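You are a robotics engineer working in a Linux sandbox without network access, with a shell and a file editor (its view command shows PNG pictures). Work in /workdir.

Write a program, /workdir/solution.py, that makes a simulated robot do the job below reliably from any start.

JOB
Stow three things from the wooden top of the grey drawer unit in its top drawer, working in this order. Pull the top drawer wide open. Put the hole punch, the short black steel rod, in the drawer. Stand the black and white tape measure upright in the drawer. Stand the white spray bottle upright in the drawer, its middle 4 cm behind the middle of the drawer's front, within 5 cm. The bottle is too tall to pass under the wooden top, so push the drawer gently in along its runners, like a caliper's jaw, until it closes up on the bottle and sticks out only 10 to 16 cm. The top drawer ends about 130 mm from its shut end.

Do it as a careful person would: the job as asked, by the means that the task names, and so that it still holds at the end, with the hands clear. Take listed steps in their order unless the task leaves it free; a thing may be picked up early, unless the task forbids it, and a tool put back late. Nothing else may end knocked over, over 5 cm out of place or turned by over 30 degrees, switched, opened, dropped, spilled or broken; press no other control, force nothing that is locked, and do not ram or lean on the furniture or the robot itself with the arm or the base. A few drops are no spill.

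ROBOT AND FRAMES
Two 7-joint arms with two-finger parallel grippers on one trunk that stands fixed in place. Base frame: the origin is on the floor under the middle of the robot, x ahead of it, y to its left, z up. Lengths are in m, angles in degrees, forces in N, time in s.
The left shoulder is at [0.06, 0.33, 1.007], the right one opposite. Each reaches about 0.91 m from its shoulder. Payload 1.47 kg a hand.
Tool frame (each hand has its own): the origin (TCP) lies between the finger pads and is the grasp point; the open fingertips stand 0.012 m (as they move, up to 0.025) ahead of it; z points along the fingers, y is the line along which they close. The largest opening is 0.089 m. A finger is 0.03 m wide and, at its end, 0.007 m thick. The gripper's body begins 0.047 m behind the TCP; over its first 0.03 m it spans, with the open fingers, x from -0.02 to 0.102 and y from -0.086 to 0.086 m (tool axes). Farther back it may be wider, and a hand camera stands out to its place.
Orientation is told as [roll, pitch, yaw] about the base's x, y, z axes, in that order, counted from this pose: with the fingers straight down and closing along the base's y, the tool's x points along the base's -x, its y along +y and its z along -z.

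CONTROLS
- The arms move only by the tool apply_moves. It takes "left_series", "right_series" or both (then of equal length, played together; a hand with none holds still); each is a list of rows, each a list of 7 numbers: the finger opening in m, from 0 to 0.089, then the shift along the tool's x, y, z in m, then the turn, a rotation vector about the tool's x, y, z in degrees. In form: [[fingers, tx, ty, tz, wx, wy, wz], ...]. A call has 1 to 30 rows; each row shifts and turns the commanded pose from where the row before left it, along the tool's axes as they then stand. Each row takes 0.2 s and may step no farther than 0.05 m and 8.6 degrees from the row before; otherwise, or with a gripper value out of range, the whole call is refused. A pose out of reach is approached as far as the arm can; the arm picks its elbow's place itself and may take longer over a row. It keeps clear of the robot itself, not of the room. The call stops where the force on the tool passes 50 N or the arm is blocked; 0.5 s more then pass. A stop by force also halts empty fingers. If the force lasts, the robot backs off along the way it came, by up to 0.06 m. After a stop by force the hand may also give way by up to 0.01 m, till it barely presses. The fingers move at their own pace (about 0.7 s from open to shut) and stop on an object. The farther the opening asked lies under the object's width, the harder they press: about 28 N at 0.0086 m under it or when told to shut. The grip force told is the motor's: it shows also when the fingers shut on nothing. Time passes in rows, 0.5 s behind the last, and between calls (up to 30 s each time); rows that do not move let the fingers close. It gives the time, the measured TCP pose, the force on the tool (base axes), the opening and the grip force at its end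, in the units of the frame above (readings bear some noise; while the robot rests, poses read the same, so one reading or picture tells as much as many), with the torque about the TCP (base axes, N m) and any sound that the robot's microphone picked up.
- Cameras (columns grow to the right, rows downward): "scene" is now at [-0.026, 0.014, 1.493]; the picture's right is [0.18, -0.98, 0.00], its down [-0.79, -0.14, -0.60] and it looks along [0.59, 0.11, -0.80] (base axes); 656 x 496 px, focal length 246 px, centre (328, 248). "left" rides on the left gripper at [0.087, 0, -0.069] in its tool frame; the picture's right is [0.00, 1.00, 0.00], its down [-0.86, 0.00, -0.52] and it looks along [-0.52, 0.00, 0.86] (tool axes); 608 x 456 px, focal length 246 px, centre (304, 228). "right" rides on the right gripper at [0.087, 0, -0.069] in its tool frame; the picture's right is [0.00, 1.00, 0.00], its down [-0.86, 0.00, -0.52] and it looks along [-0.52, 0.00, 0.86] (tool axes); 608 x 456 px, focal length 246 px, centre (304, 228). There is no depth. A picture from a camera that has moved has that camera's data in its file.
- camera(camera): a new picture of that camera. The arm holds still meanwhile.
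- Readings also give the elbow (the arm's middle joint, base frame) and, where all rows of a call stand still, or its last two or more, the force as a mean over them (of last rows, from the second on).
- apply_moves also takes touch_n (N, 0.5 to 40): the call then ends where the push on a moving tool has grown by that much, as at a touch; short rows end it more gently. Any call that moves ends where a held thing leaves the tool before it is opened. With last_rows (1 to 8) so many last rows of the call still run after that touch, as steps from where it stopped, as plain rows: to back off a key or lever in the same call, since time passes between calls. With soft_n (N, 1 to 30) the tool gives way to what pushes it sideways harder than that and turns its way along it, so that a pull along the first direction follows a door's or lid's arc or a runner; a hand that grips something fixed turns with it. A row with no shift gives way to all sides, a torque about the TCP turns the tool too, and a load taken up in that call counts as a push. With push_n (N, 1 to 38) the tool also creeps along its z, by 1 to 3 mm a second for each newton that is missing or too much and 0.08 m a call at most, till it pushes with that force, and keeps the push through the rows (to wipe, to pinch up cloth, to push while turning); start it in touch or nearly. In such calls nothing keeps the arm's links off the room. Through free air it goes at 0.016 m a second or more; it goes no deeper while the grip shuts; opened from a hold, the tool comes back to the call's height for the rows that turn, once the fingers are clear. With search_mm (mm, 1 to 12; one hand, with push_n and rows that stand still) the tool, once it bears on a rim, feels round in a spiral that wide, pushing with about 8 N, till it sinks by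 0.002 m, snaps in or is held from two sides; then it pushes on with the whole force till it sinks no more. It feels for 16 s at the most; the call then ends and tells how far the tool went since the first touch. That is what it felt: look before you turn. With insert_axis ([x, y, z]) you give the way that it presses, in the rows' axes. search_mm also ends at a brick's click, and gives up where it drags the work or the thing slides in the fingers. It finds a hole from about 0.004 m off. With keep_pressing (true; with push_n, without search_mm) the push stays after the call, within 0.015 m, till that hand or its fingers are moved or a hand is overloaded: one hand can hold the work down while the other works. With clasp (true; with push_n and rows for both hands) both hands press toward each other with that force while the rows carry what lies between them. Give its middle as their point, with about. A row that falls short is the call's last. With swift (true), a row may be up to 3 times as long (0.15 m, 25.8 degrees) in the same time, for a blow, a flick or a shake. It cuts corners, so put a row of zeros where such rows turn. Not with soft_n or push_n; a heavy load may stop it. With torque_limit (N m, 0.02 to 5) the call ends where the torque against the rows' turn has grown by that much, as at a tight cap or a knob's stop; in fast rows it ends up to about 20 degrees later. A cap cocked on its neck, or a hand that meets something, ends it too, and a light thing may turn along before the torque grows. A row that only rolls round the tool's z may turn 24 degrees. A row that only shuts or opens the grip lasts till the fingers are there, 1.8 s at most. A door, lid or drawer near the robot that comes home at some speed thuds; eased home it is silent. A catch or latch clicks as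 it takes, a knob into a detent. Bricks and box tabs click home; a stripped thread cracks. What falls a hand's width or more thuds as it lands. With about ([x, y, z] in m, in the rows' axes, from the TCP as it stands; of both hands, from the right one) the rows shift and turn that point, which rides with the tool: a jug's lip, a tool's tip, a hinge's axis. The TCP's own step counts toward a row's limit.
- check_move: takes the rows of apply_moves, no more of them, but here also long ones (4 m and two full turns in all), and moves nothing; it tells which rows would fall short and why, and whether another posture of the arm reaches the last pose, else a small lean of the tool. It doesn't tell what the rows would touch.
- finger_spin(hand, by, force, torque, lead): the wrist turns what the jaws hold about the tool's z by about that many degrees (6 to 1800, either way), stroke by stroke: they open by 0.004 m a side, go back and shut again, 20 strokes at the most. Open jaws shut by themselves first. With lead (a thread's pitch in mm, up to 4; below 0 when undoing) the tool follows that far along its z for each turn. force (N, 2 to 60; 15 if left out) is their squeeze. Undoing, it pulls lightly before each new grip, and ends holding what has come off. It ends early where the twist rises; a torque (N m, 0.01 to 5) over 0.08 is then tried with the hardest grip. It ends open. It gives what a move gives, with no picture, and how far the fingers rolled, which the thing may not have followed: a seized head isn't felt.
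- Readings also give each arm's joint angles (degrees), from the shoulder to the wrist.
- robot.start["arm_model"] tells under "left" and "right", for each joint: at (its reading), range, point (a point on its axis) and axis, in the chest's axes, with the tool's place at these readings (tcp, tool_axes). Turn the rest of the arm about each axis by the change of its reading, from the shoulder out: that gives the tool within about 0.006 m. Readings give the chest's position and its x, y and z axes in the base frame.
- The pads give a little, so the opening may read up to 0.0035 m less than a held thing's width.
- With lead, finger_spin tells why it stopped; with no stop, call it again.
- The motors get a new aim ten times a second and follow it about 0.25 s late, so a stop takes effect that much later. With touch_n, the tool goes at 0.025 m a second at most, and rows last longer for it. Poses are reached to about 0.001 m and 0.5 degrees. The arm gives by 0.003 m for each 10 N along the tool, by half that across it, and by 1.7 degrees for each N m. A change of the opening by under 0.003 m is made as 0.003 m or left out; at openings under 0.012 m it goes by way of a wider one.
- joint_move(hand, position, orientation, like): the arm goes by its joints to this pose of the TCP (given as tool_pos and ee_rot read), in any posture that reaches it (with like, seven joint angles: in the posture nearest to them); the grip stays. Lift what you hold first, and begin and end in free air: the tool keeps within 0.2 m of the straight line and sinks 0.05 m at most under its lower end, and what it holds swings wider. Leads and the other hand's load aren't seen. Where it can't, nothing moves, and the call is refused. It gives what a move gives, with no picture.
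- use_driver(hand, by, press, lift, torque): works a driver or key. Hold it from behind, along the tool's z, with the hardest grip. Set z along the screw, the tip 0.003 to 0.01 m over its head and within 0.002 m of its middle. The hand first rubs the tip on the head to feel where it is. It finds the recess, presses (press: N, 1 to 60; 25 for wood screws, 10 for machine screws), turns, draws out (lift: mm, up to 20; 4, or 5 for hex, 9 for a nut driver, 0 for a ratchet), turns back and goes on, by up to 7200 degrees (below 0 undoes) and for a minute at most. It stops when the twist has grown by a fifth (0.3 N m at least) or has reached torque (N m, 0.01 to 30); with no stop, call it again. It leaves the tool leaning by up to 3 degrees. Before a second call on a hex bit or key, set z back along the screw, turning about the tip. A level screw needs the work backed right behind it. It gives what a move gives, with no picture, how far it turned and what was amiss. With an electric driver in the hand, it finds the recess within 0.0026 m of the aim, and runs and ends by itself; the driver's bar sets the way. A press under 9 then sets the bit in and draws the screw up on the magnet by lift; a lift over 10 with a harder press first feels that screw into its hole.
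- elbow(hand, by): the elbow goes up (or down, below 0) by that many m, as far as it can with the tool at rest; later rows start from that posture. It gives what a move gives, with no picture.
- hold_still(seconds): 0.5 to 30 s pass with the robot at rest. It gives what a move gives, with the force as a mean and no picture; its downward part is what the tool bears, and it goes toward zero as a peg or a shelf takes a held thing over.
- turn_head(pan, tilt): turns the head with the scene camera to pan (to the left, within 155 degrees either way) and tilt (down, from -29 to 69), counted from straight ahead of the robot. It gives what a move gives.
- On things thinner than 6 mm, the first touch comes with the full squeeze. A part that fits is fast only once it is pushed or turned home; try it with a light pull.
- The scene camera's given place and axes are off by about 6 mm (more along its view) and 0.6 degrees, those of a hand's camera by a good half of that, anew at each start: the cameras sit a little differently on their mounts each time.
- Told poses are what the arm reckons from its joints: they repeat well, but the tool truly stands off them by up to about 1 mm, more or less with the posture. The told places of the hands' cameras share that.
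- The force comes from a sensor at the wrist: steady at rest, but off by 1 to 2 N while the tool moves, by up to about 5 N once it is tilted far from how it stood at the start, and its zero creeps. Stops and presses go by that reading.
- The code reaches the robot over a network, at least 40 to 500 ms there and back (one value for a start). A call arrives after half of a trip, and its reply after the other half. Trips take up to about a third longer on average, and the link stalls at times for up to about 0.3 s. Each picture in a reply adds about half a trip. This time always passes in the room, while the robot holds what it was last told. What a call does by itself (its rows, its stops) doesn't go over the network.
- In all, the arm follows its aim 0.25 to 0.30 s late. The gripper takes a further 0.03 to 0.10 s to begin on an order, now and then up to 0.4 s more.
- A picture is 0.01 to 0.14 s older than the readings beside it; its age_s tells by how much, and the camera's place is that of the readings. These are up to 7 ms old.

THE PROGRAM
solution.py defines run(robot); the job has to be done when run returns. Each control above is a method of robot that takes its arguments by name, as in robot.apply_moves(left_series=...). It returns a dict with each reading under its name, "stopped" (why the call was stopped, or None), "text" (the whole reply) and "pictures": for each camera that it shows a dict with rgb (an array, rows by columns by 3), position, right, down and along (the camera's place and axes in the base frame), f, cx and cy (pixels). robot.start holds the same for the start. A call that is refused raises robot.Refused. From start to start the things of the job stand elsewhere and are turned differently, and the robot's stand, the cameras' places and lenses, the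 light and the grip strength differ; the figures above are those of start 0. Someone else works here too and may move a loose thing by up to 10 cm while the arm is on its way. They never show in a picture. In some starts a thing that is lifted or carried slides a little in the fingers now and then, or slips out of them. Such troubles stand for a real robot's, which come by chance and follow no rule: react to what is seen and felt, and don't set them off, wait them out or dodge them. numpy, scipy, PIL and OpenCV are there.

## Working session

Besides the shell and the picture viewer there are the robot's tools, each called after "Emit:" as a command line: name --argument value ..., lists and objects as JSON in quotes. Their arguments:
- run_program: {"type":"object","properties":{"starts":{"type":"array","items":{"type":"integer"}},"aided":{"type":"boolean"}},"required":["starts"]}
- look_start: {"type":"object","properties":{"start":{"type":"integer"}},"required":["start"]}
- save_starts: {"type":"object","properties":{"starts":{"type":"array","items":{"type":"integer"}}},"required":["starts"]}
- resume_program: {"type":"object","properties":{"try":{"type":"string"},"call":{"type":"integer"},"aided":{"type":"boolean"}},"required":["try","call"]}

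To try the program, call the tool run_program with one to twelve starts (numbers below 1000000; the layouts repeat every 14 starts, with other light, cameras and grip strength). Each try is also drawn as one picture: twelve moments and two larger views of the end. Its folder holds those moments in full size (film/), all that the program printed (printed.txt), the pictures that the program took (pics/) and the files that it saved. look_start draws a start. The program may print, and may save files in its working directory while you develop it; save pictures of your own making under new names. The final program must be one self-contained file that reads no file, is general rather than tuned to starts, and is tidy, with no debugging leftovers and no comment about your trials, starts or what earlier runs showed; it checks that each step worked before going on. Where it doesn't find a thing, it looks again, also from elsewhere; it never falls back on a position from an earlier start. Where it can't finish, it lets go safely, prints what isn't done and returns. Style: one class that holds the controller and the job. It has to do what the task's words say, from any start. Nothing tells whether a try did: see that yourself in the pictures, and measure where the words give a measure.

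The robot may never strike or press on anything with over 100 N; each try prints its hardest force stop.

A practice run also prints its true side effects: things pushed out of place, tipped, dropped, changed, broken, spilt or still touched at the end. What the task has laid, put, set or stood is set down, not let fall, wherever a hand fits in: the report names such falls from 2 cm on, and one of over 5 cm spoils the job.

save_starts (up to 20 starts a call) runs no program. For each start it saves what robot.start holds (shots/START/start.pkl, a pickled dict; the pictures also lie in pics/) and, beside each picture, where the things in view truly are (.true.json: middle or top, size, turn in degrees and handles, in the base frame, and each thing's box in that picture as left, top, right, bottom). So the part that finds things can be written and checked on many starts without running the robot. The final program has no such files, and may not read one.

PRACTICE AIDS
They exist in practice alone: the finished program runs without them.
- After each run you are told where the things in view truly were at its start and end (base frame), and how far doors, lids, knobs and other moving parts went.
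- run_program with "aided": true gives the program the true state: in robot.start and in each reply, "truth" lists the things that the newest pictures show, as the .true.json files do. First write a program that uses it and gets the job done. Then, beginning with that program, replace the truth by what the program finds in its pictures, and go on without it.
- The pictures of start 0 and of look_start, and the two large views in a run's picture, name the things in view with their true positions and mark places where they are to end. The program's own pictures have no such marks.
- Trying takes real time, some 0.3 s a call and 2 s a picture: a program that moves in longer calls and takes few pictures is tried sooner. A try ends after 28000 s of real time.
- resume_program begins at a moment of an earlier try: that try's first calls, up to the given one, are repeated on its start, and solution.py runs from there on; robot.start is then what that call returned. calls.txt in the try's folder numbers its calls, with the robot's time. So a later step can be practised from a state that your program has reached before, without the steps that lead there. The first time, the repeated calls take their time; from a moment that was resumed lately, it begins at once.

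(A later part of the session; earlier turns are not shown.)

Emit:
run_program --starts '[0]' --aided true

```text
start 0: the program ran to its end; ended at 228 s after 137 calls; force stops 0; side effects: none; picture: runs/008_start0/film.png
truly, at the start (base frame, m): top drawer middle [0.775, -0.05, 0.779], slid to 0.0 (shut 0.0, open 0.475); hole punch middle [0.648, -0.053, 0.901], turned 180.0 degrees; tape measure middle [0.794, -0.032, 0.928], turned 16.0 degrees; spray bottle middle [0.674, 0.178, 1.03], turned 98.0 degrees; spray bottle trigger middle [0.68, 0.142, 1.12], turned to -0.0 degrees (shut 0.0, open 20.0)
truly, at the end (base frame, m): top drawer middle [0.645, -0.05, 0.779], slid to 0.13 (shut 0.0, open 0.475); spray bottle middle [0.51, -0.054, 0.895], turned 90.0 degrees; spray bottle trigger middle [0.509, -0.09, 0.986], turned to -0.0 degrees (shut 0.0, open 20.0)
truly, parts that move: top drawer slides from 0 (shut) to 475 (open) mm: 0 at the start, 0 to 394.5 on the way, 130 at the end; spray bottle trigger turns from 0 (shut) to 20 (open) degrees: -0 at the start, -0 to -0 on the way, -0 at the end; second drawer slides from 0 (shut) to 475 (open) mm: 0 at the start, 0 to 0 on the way, 0 at the end; third drawer slides from 0 (shut) to 475 (open) mm: 0 at the start, 0 to 0 on the way, 0 at the end
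, 156, 93, 40, 74] tw 273 st 1.7 stopped in row 10 (left hand): the force on the tool changed by as much as was asked; the commanded pose now lies on the row's line, as far along as t
  182.6 l n2  [-0.2933, -0.0049, 0.1223] F [1.6, -0.1, -0.9] w 0.0415 q [34, -35, 19, 156, 93, 40, 74] tw 272 st 1.7 
  185.1 l n9  [-0.2942, 0.0658, 0.2021] F [2.0, -0.2, -1.1] w 0.0415 q [29, -54, 7, 157, 69, 55, 93] tw 288 st 1.6 
  189.2 l n16  [-0.2399, 0.4292, 0.3048] F [0.2, 0.7, 0.4] w 0.0881 q [0, -52, -17, 123, 10, 92, 123] tw 285 st 0.0 
SURVEY unit [0.5389, -0.05, 0.895] open 0.3951 [('top d', [0.381, -0.05, 0.779], None, None, 0.3943), ('hole ', [0.405, -0.18, 0.766], -138.0, 88, None), ('tape ', [0.405, 0.08, 0.794], 15.0, 1, None), ('spray', [0.246, -0.054, 0.895], 90.0, 0, None), ('spray', [0.245, -0.09, 0.986], None, None, -0.0)]
  196.7 r n30  [-0.3501, 0.1393, 0.06] F [0.6, -0.6, -0.3] w 0.0656 q [-20, -42, 77, 120, 41, 77, -35] tw 183 st 0.0 
  197.8 r n2  [-0.3511, 0.1396, 0.042] F [0.4, -0.6, -0.2] w 0.0656 q [-18, -40, 78, 123, 41, 71, -49] tw 197 st 0.0 
  198.7 r n1  [-0.3494, 0.1405, 0.0082] F [0.3, -0.6, -0.4] w 0.0656 q [-21, -39, 83, 126, 44, 66, -50] tw 197 st 0.0 
  201.3 r n10 {'touch_n': 4} [-0.3509, 0.1393, -0.0362] F [0.5, -0.8, -0.3] w 0.0656 q [-24, -41, 91, 129, 48, 60, -52] tw 197 st 0.0 
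  203.3 r n2  [-0.35, 0.1391, -0.0361] F [0.5, -0.9, -0.2] w 0.0299 q [-24, -41, 90, 129, 48, 60, -52] tw 197 st 0.0 
  210.0 r n30  [-0.1764, 0.1391, -0.036] F [-4.5, -1.5, 2.0] w 0.0299 q [-63, -42, 106, 111, 47, 63, -67] tw 216 st 0.0 
  212.7 r n10  [-0.1172, 0.139, -0.0363] F [-5.0, -1.8, 2.0] w 0.0299 q [-76, -46, 111, 102, 47, 66, -70] tw 221 st 0.0 
  216.9 r n17 {'touch_n': 6} [-0.0855, 0.1389, -0.0365] F [-5.5, -1.1, 1.7] w 0.0299 q [-83, -48, 113, 96, 48, 68, -72] tw 223 st 0.0 
  218.6 r n2  [-0.0854, 0.139, -0.0365] F [0.4, -0.9, -0.6] w 0.0547 q [-83, -48, 113, 96, 48, 68, -72] tw 223 st 0.0 
  219.8 r n3  [-0.0826, 0.1384, 0.0438] F [0.4, -0.9, -0.5] w 0.0547 q [-81, -43, 108, 91, 42, 76, -69] tw 223 st 0.0 
  226.7 r n30  [-0.2311, -0.2991, 0.2901] F [0.4, -0.3, -0.8] w 0.0881 q [-89, -53, 21, 117, 44, 126, 65] tw 80 st 0.0 
  227.8 r n2  [-0.241, -0.329, 0.3064] F [0.4, -0.3, -0.5] w 0.0881 q [-95, -53, 18, 117, 45, 126, 73] tw 74 st 0.0 
SURVEY unit [0.5389, -0.05, 0.895] open 0.1305 [('top d', [0.645, -0.05, 0.779], None, None, 0.13), ('spray', [0.51, -0.054, 0.895], 90.0, 0, None), ('spray', [0.509, -0.09, 0.986], None, None, -0.0)]
```

```bash
cd /workdir/runs/008_start0; grep -vE "^SURVEY|^INSPECT|^LOAD" printed.txt | sed 's/stopped in row.*as was asked.*/TOUCH/' | cut -c1-150 | head -90
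```

```text
    6.9 l n30  [-0.2074, 0.2994, 0.3141] F [1.0, 0.1, -1.3] w 0.0887 q [15, -23, -10, 100, 15, 112, 67] tw 246 st 0.0 
   10.4 l n14  [-0.2403, 0.4302, 0.305] F [0.4, 0.3, 0.3] w 0.0887 q [-11, -50, -13, 123, 15, 94, 116] tw 285 st 0.0 
   17.3 r n30  [-0.1996, -0.1819, 0.3213] F [-0.1, 0.1, -0.2] w 0.0887 q [21, -22, -13, 97, 15, 112, 71] tw 111 st 0.0 
   20.8 r n14  [-0.2391, -0.3306, 0.304] F [-0.1, -0.3, -0.7] w 0.0887 q [-4, -51, -15, 123, 12, 93, 120] tw 75 st 0.0 
   28.4 r n30  [-0.1348, -0.0595, -0.0322] F [-0.1, -0.5, 0.5] w 0.07 q [58, 29, 1, 114, -50, 94, 50] tw 138 st 0.0 
   31.1 r n10  [-0.0702, 0.0006, -0.095] F [-0.6, -0.1, 0.3] w 0.07 q [65, 36, -5, 138, -118, 84, 87] tw 103 st 0.0 
   32.1 r n2  [-0.0253, 0.0, -0.095] F [-0.3, 0.4, 0.1] w 0.07 q [61, 38, -8, 134, -124, 81, 87] tw 104 st 0.0 
   34.6 r n11 {'touch_n': 3.0} [0.0094, -0.0002, -0.0957] F [-2.0, -0.1, 0.9] w 0.07 q [60, 40, -11, 129, -127, 77, 86] tw 106 st 0.0 TOUCH
   35.4 r n1  [0.0022, -0.0004, -0.0955] F [-0.1, 0.1, 0.1] w 0.07 q [60, 40, -11, 130, -126, 78, 86] tw 106 st 0.0 
   36.9 r n2 {'soft_n': 2} [0.002, -0.0004, -0.0955] F [0.7, 1.4, 0.1] w 0.0333 q [60, 40, -11, 130, -126, 78, 86] tw 106 st 0.0 
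   39.2 r n8  [-0.0251, -0.0004, -0.0956] F [4.1, 1.2, 0.2] w 0.0333 q [62, 39, -9, 134, -124, 81, 87] tw 104 st 0.0 
   41.4 r n8  [-0.1192, -0.0002, -0.0956] F [2.1, 2.0, 0.0] w 0.0333 q [69, 35, -1, 142, -111, 88, 88] tw 101 st 0.1 
   43.3 r n2  [-0.1192, -0.0002, -0.0955] F [-0.5, 0.0, 0.2] w 0.0697 q [69, 35, -1, 142, -111, 88, 88] tw 101 st 0.1 
   44.4 r n2  [-0.1556, -0.0005, -0.0912] F [-0.2, -0.2, 0.3] w 0.0697 q [72, 34, 2, 145, -106, 91, 89] tw 101 st 0.4 
   48.5 r n16  [-0.0754, 0.0806, 0.0434] F [0.0, -0.1, 0.0] w 0.066 q [44, 15, -3, 102, 1, 62, -48] tw 228 st 0.0 
   49.6 r n2  [-0.0755, 0.0798, 0.0082] F [0.2, -0.1, 0.4] w 0.0656 q [44, 17, -3, 106, 1, 57, -49] tw 229 st 0.0 
   52.3 r n10 {'touch_n': 4} [-0.0764, 0.0802, -0.0371] F [0.1, -0.5, -0.2] w 0.0656 q [47, 20, -5, 109, 2, 50, -49] tw 228 st 0.0 
   54.3 r n2  [-0.0766, 0.0802, -0.0369] F [0.0, -0.7, -0.2] w 0.0299 q [47, 20, -5, 109, 2, 50, -49] tw 228 st 0.0 
   58.4 r n17  [-0.3204, 0.0804, -0.037] F [3.9, 1.2, -0.2] w 0.0299 q [59, -5, 6, 142, 0, 42, -23] tw 203 st 0.0 
   60.6 r n8 {'touch_n': 12} [-0.3501, 0.0804, -0.037] F [4.4, 1.0, -0.4] w 0.0299 q [61, -7, 9, 144, 1, 42, -20] tw 199 st 0.0 
   62.3 r n2  [-0.3501, 0.0804, -0.037] F [-0.1, -0.4, -0.3] w 0.0547 q [61, -7, 9, 144, 1, 42, -20] tw 199 st 0.0 
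   63.6 r n3  [-0.3516, 0.0801, 0.0442] F [0.2, -0.2, -0.5] w 0.0547 q [60, -15, 9, 137, 2, 57, -21] tw 199 st 0.0 
   70.5 r n30  [-0.2449, -0.3045, 0.2898] F [-0.2, -0.1, -0.5] w 0.0881 q [-6, -49, -13, 123, 15, 97, 107] tw 83 st 0.0 
   71.6 r n2  [-0.2376, -0.3298, 0.3059] F [-0.1, 0.3, -0.1] w 0.0881 q [-11, -49, -12, 122, 15, 94, 117] tw 74 st 0.0 
PLAN hole punch True ('right', 'z', [0.0, 0.17, -0.98], 'x', [-0.0, 0.98, 0.17], [0.006, 0.0, 0.006], 0.012) cpu 0.8
   80.0 r n30  [0.0546, -0.0636, 0.1548] F [0.2, -0.5, -0.3] w 0.0425 q [6, 22, 20, 74, -7, 85, 6] tw 178 st 0.0 
   82.9 r n10  [0.1089, -0.0141, 0.1276] F [0.1, -0.5, -0.2] w 0.0425 q [1, 35, 31, 64, -9, 79, -61] tw 249 st 0.3 
   84.1 r n2  [0.1092, -0.0065, 0.0786] F [-0.3, -0.2, -0.3] w 0.0425 q [1, 36, 31, 71, -9, 72, -60] tw 249 st 0.0 
   85.2 r n1  [0.1087, -0.0052, 0.0779] F [0.0, -0.4, -0.2] w 0.0425 q [1, 36, 31, 71, -9, 72, -60] tw 249 st 0.0 
   88.4 r n12 {'touch_n': 3.0} [0.1088, 0.0034, 0.0261] F [-0.2, -0.4, 0.3] w 0.0425 q [2, 38, 30, 76, -10, 64, -60] tw 249 st 0.0 TOUCH
   89.3 r n1  [0.1089, 0.0031, 0.0272] F [-0.1, -0.2, -0.3] w 0.0425 q [2, 38, 30, 76, -10, 64, -60] tw 249 st 0.0 
   90.8 r n2  [0.1091, 0.0031, 0.0278] F [0.3, 0.1, 0.5] w 0.0109 q [2, 38, 30, 76, -10, 64, -60] tw 249 st 0.0 
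   92.3 r n4  [0.1085, 0.0028, 0.0527] F [0.0, -0.1, -1.0] w 0.0109 q [2, 37, 30, 73, -10, 68, -60] tw 249 st 0.0 
   96.8 r n16  [-0.1371, -0.1268, 0.0534] F [-0.1, -0.5, -0.8] w 0.0109 q [-20, -17, 36, 133, 20, 67, -129] tw 299 st 0.0 
   99.2 r n7  [-0.1384, -0.1257, -0.0723] F [0.1, -0.6, -1.3] w 0.0109 q [-19, -1, 40, 143, 15, 41, -126] tw 302 st 0.0 
  102.2 r n10 {'touch_n': 3} [-0.1387, -0.1259, -0.1068] F [0.3, -0.7, 0.0] w 0.0109 q [-18, 5, 39, 145, 9, 34, -122] tw 303 st 0.0 TOUCH
  103.5 r n2  [-0.1388, -0.1258, -0.1069] F [-0.1, -0.3, -0.5] w 0.0289 q [-18, 5, 39, 145, 9, 34, -122] tw 303 st 0.0 
  106.0 r n9  [-0.1295, -0.1352, 0.0126] F [-0.1, -0.4, -0.3] w 0.0289 q [-18, -12, 35, 136, 18, 59, -129] tw 301 st 0.0 
  112.9 r n30  [-0.2113, -0.2818, 0.2316] F [0.4, 0.1, -0.2] w 0.0881 q [-72, -42, 33, 116, 31, 116, 28] tw 123 st 0.0 
  115.6 r n10  [-0.2386, -0.3304, 0.3044] F [0.1, -0.2, -0.3] w 0.0881 q [-91, -52, 18, 117, 44, 123, 74] tw 75 st 0.0 
PLAN tape measure True ('right', 'z', [0.62, 0.18, -0.77], 'x', [0.74, 0.21, 0.64], [0.0, 0.0, 0.04], 0.032) cpu 0.5
  123.5 r n30  [0.0856, -0.0814, 0.1637] F [-0.4, -0.2, -0.3] w 0.0768 q [-73, -30, 84, 116, 54, 33, -32] tw 173 st 0.0 
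  125.3 r n6  [0.1939, 0.0006, 0.1157] F [0.0, -0.4, 0.0] w 0.0768 q [-108, -46, 113, 88, 60, 36, -25] tw 167 st 0.0 
  126.6 r n2  [0.2241, 0.009, 0.0787] F [0.3, -0.6, -0.3] w 0.0768 q [-115, -52, 119, 80, 63, 35, -26] tw 168 st 0.0 
  127.6 r n1  [0.224, 0.0091, 0.0784] F [-0.1, -0.4, -0.5] w 0.0768 q [-115, -52, 119, 80, 63, 35, -26] tw 168 st 0.0 
  130.5 r n11 {'touch_n': 4} [0.2549, 0.0183, 0.0386] F [0.0, -0.4, -0.4] w 0.0768 q [-122, -60, 122, 71, 65, 35, -24] tw 168 st 0.0 
  132.0 r n2  [0.2548, 0.0178, 0.0394] F [0.4, -0.3, -0.2] w 0.032 q [-122, -60, 122, 71, 65, 35, -24] tw 168 st 0.0 
  133.4 r n4  [0.2555, 0.0184, 0.0635] F [-0.3, -0.3, -3.5] w 0.032 q [-122, -59, 120, 70, 64, 38, -22] tw 168 st 0.0 
  139.6 r n24  [-0.1345, 0.1293, 0.0632] F [0.1, -0.1, -3.1] w 0.032 q [-35, -54, 86, 131, 55, 29, 5] tw 107 st 0.0 
  142.0 r n7  [-0.1353, 0.1308, -0.0607] F [0.0, -0.3, -3.0] w 0.032 q [-49, -52, 112, 131, 71, 11, -1] tw 85 st 0.0 
  144.9 r n10 {'touch_n': 3} [-0.1344, 0.1295, -0.0951] F [0.2, -0.4, -3.0] w 0.032 q [-56, -51, 121, 128, 79, 4, -8] tw 76 st 0.0 TOUCH
  146.2 r n2  [-0.1343, 0.1295, -0.0951] F [0.0, -0.4, -0.3] w 0.0496 q [-56, -51, 121, 128, 79, 4, -8] tw 76 st 0.0 
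  148.7 r n9  [-0.1835, 0.1168, 0.0059] F [0.0, -0.4, 0.0] w 0.0496 q [-28, -50, 93, 140, 54, 18, 13] tw 93 st 0.0 
  154.6 r n24  [-0.2381, -0.3296, 0.3063] F [0.3, -0.4, -0.4] w 0.0877 q [-60, -47, 7, 119, 35, 109, 90] tw 75 st 0.0 
PLAN spray bottle True ('left', 'z', [0.12, -0.86, -0.5], 'x', [-0.07, 0.5, -0.87], [-0.004, 0.0, 0.256], 0.027) cpu 0.5
  160.7 l n16  [0.1222, 0.3131, 0.3076] F [1.9, -0.1, -0.4] w 0.0721 q [-2, 26, -19, 64, 68, 100, 84] tw 276 st 0.0 
  162.0 l n2  [0.1294, 0.27, 0.2804] F [1.6, 0.2, -0.2] w 0.0721 q [2, 24, -18, 70, 66, 93, 83] tw 274 st 0.0 
  163.8 l n1  [0.1296, 0.2703, 0.2799] F [1.8, 0.0, -0.3] w 0.0721 q [2, 24, -18, 70, 66, 93, 83] tw 274 st 0.0 
  166.5 l n10 {'touch_n': 4} [0.1363, 0.227, 0.2562] F [1.6, 0.2, -0.8] w 0.0721 q [6, 23, -16, 75, 66, 86, 81] tw 273 st 0.0 
  168.2 l n2  [0.136, 0.2272, 0.2562] F [0.7, 0.1, -0.7] w 0.0241 q [6, 23, -16, 75, 66, 86, 82] tw 273 st 0.0 
  169.6 l n4  [0.1366, 0.227, 0.2806] F [1.8, -0.2, -8.8] w 0.0241 q [5, 24, -16, 71, 66, 88, 85] tw 276 st 0.0 
  175.9 l n24  [-0.2931, -0.0055, 0.282] F [1.5, -0.2, -8.5] w 0.0241 q [29, -43, 15, 140, 68, 52, 103] tw 303 st 0.0 
  178.4 l n7  [-0.2934, -0.0037, 0.1556] F [2.0, -0.3, -8.8] w 0.0241 q [33, -39, 18, 154, 86, 42, 82] tw 282 st 1.4 
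  181.3 l n10 {'touch_n': 3} [-0.2933, -0.0048, 0.1222] F [1.9, 0.0, -7.7] w 0.0241 q [33, -35, 19, 156, 93, 40, 74] tw 273 st 1.7 TOUCH
  182.6 l n2  [-0.2933, -0.0049, 0.1223] F [1.6, -0.1, -0.9] w 0.0415 q [34, -35, 19, 156, 93, 40, 74] tw 272 st 1.7 
  185.1 l n9  [-0.2942, 0.0658, 0.2021] F [2.0, -0.2, -1.1] w 0.0415 q [29, -54, 7, 157, 69, 55, 93] tw 288 st 1.6 
  189.2 l n16  [-0.2399, 0.4292, 0.3048] F [0.2, 0.7, 0.4] w 0.0881 q [0, -52, -17, 123, 10, 92, 123] tw 285 st 0.0 
  196.7 r n30  [-0.3501, 0.1393, 0.06] F [0.6, -0.6, -0.3] w 0.0656 q [-20, -42, 77, 120, 41, 77, -35] tw 183 st 0.0 
  197.8 r n2  [-0.3511, 0.1396, 0.042] F [0.4, -0.6, -0.2] w 0.0656 q [-18, -40, 78, 123, 41, 71, -49] tw 197 st 0.0 
  198.7 r n1  [-0.3494, 0.1405, 0.0082] F [0.3, -0.6, -0.4] w 0.0656 q [-21, -39, 83, 126, 44, 66, -50] tw 197 st 0.0 
  201.3 r n10 {'touch_n': 4} [-0.3509, 0.1393, -0.0362] F [0.5, -0.8, -0.3] w 0.0656 q [-24, -41, 91, 129, 48, 60, -52] tw 197 st 0.0 
  203.3 r n2  [-0.35, 0.1391, -0.0361] F [0.5, -0.9, -0.2] w 0.0299 q [-24, -41, 90, 129, 48, 60, -52] tw 197 st 0.0 
  210.0 r n30  [-0.1764, 0.1391, -0.036] F [-4.5, -1.5, 2.0] w 0.0299 q [-63, -42, 106, 111, 47, 63, -67] tw 216 st 0.0 
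  212.7 r n10  [-0.1172, 0.139, -0.0363] F [-5.0, -1.8, 2.0] w 0.0299 q [-76, -46, 111, 102, 47, 66, -70] tw 221 st 0.0 
  216.9 r n17 {'touch_n': 6} [-0.0855, 0.1389, -0.0365] F [-5.5, -1.1, 1.7] w 0.0299 q [-83, -48, 113, 96, 48, 68, -72] tw 223 st 0.0 
  218.6 r n2  [-0.0854, 0.139, -0.0365] F [0.4, -0.9, -0.6] w 0.0547 q [-83, -48, 113, 96, 48, 68, -72] tw 223 st 0.0 
  219.8 r n3  [-0.0826, 0.1384, 0.0438] F [0.4, -0.9, -0.5] w 0.0547 q [-81, -43, 108, 91, 42, 76, -69] tw 223 st 0.0 
  226.7 r n30  [-0.2311, -0.2991, 0.2901] F [0.4, -0.3, -0.8] w 0.0881 q [-89, -53, 21, 117, 44, 126, 65] tw 80 st 0.0 
  227.8 r n2  [-0.241, -0.329, 0.3064] F [0.4, -0.3, -0.5] w 0.0881 q [-95, -53, 18, 117, 45, 126, 73] tw 74 st 0.0 
```

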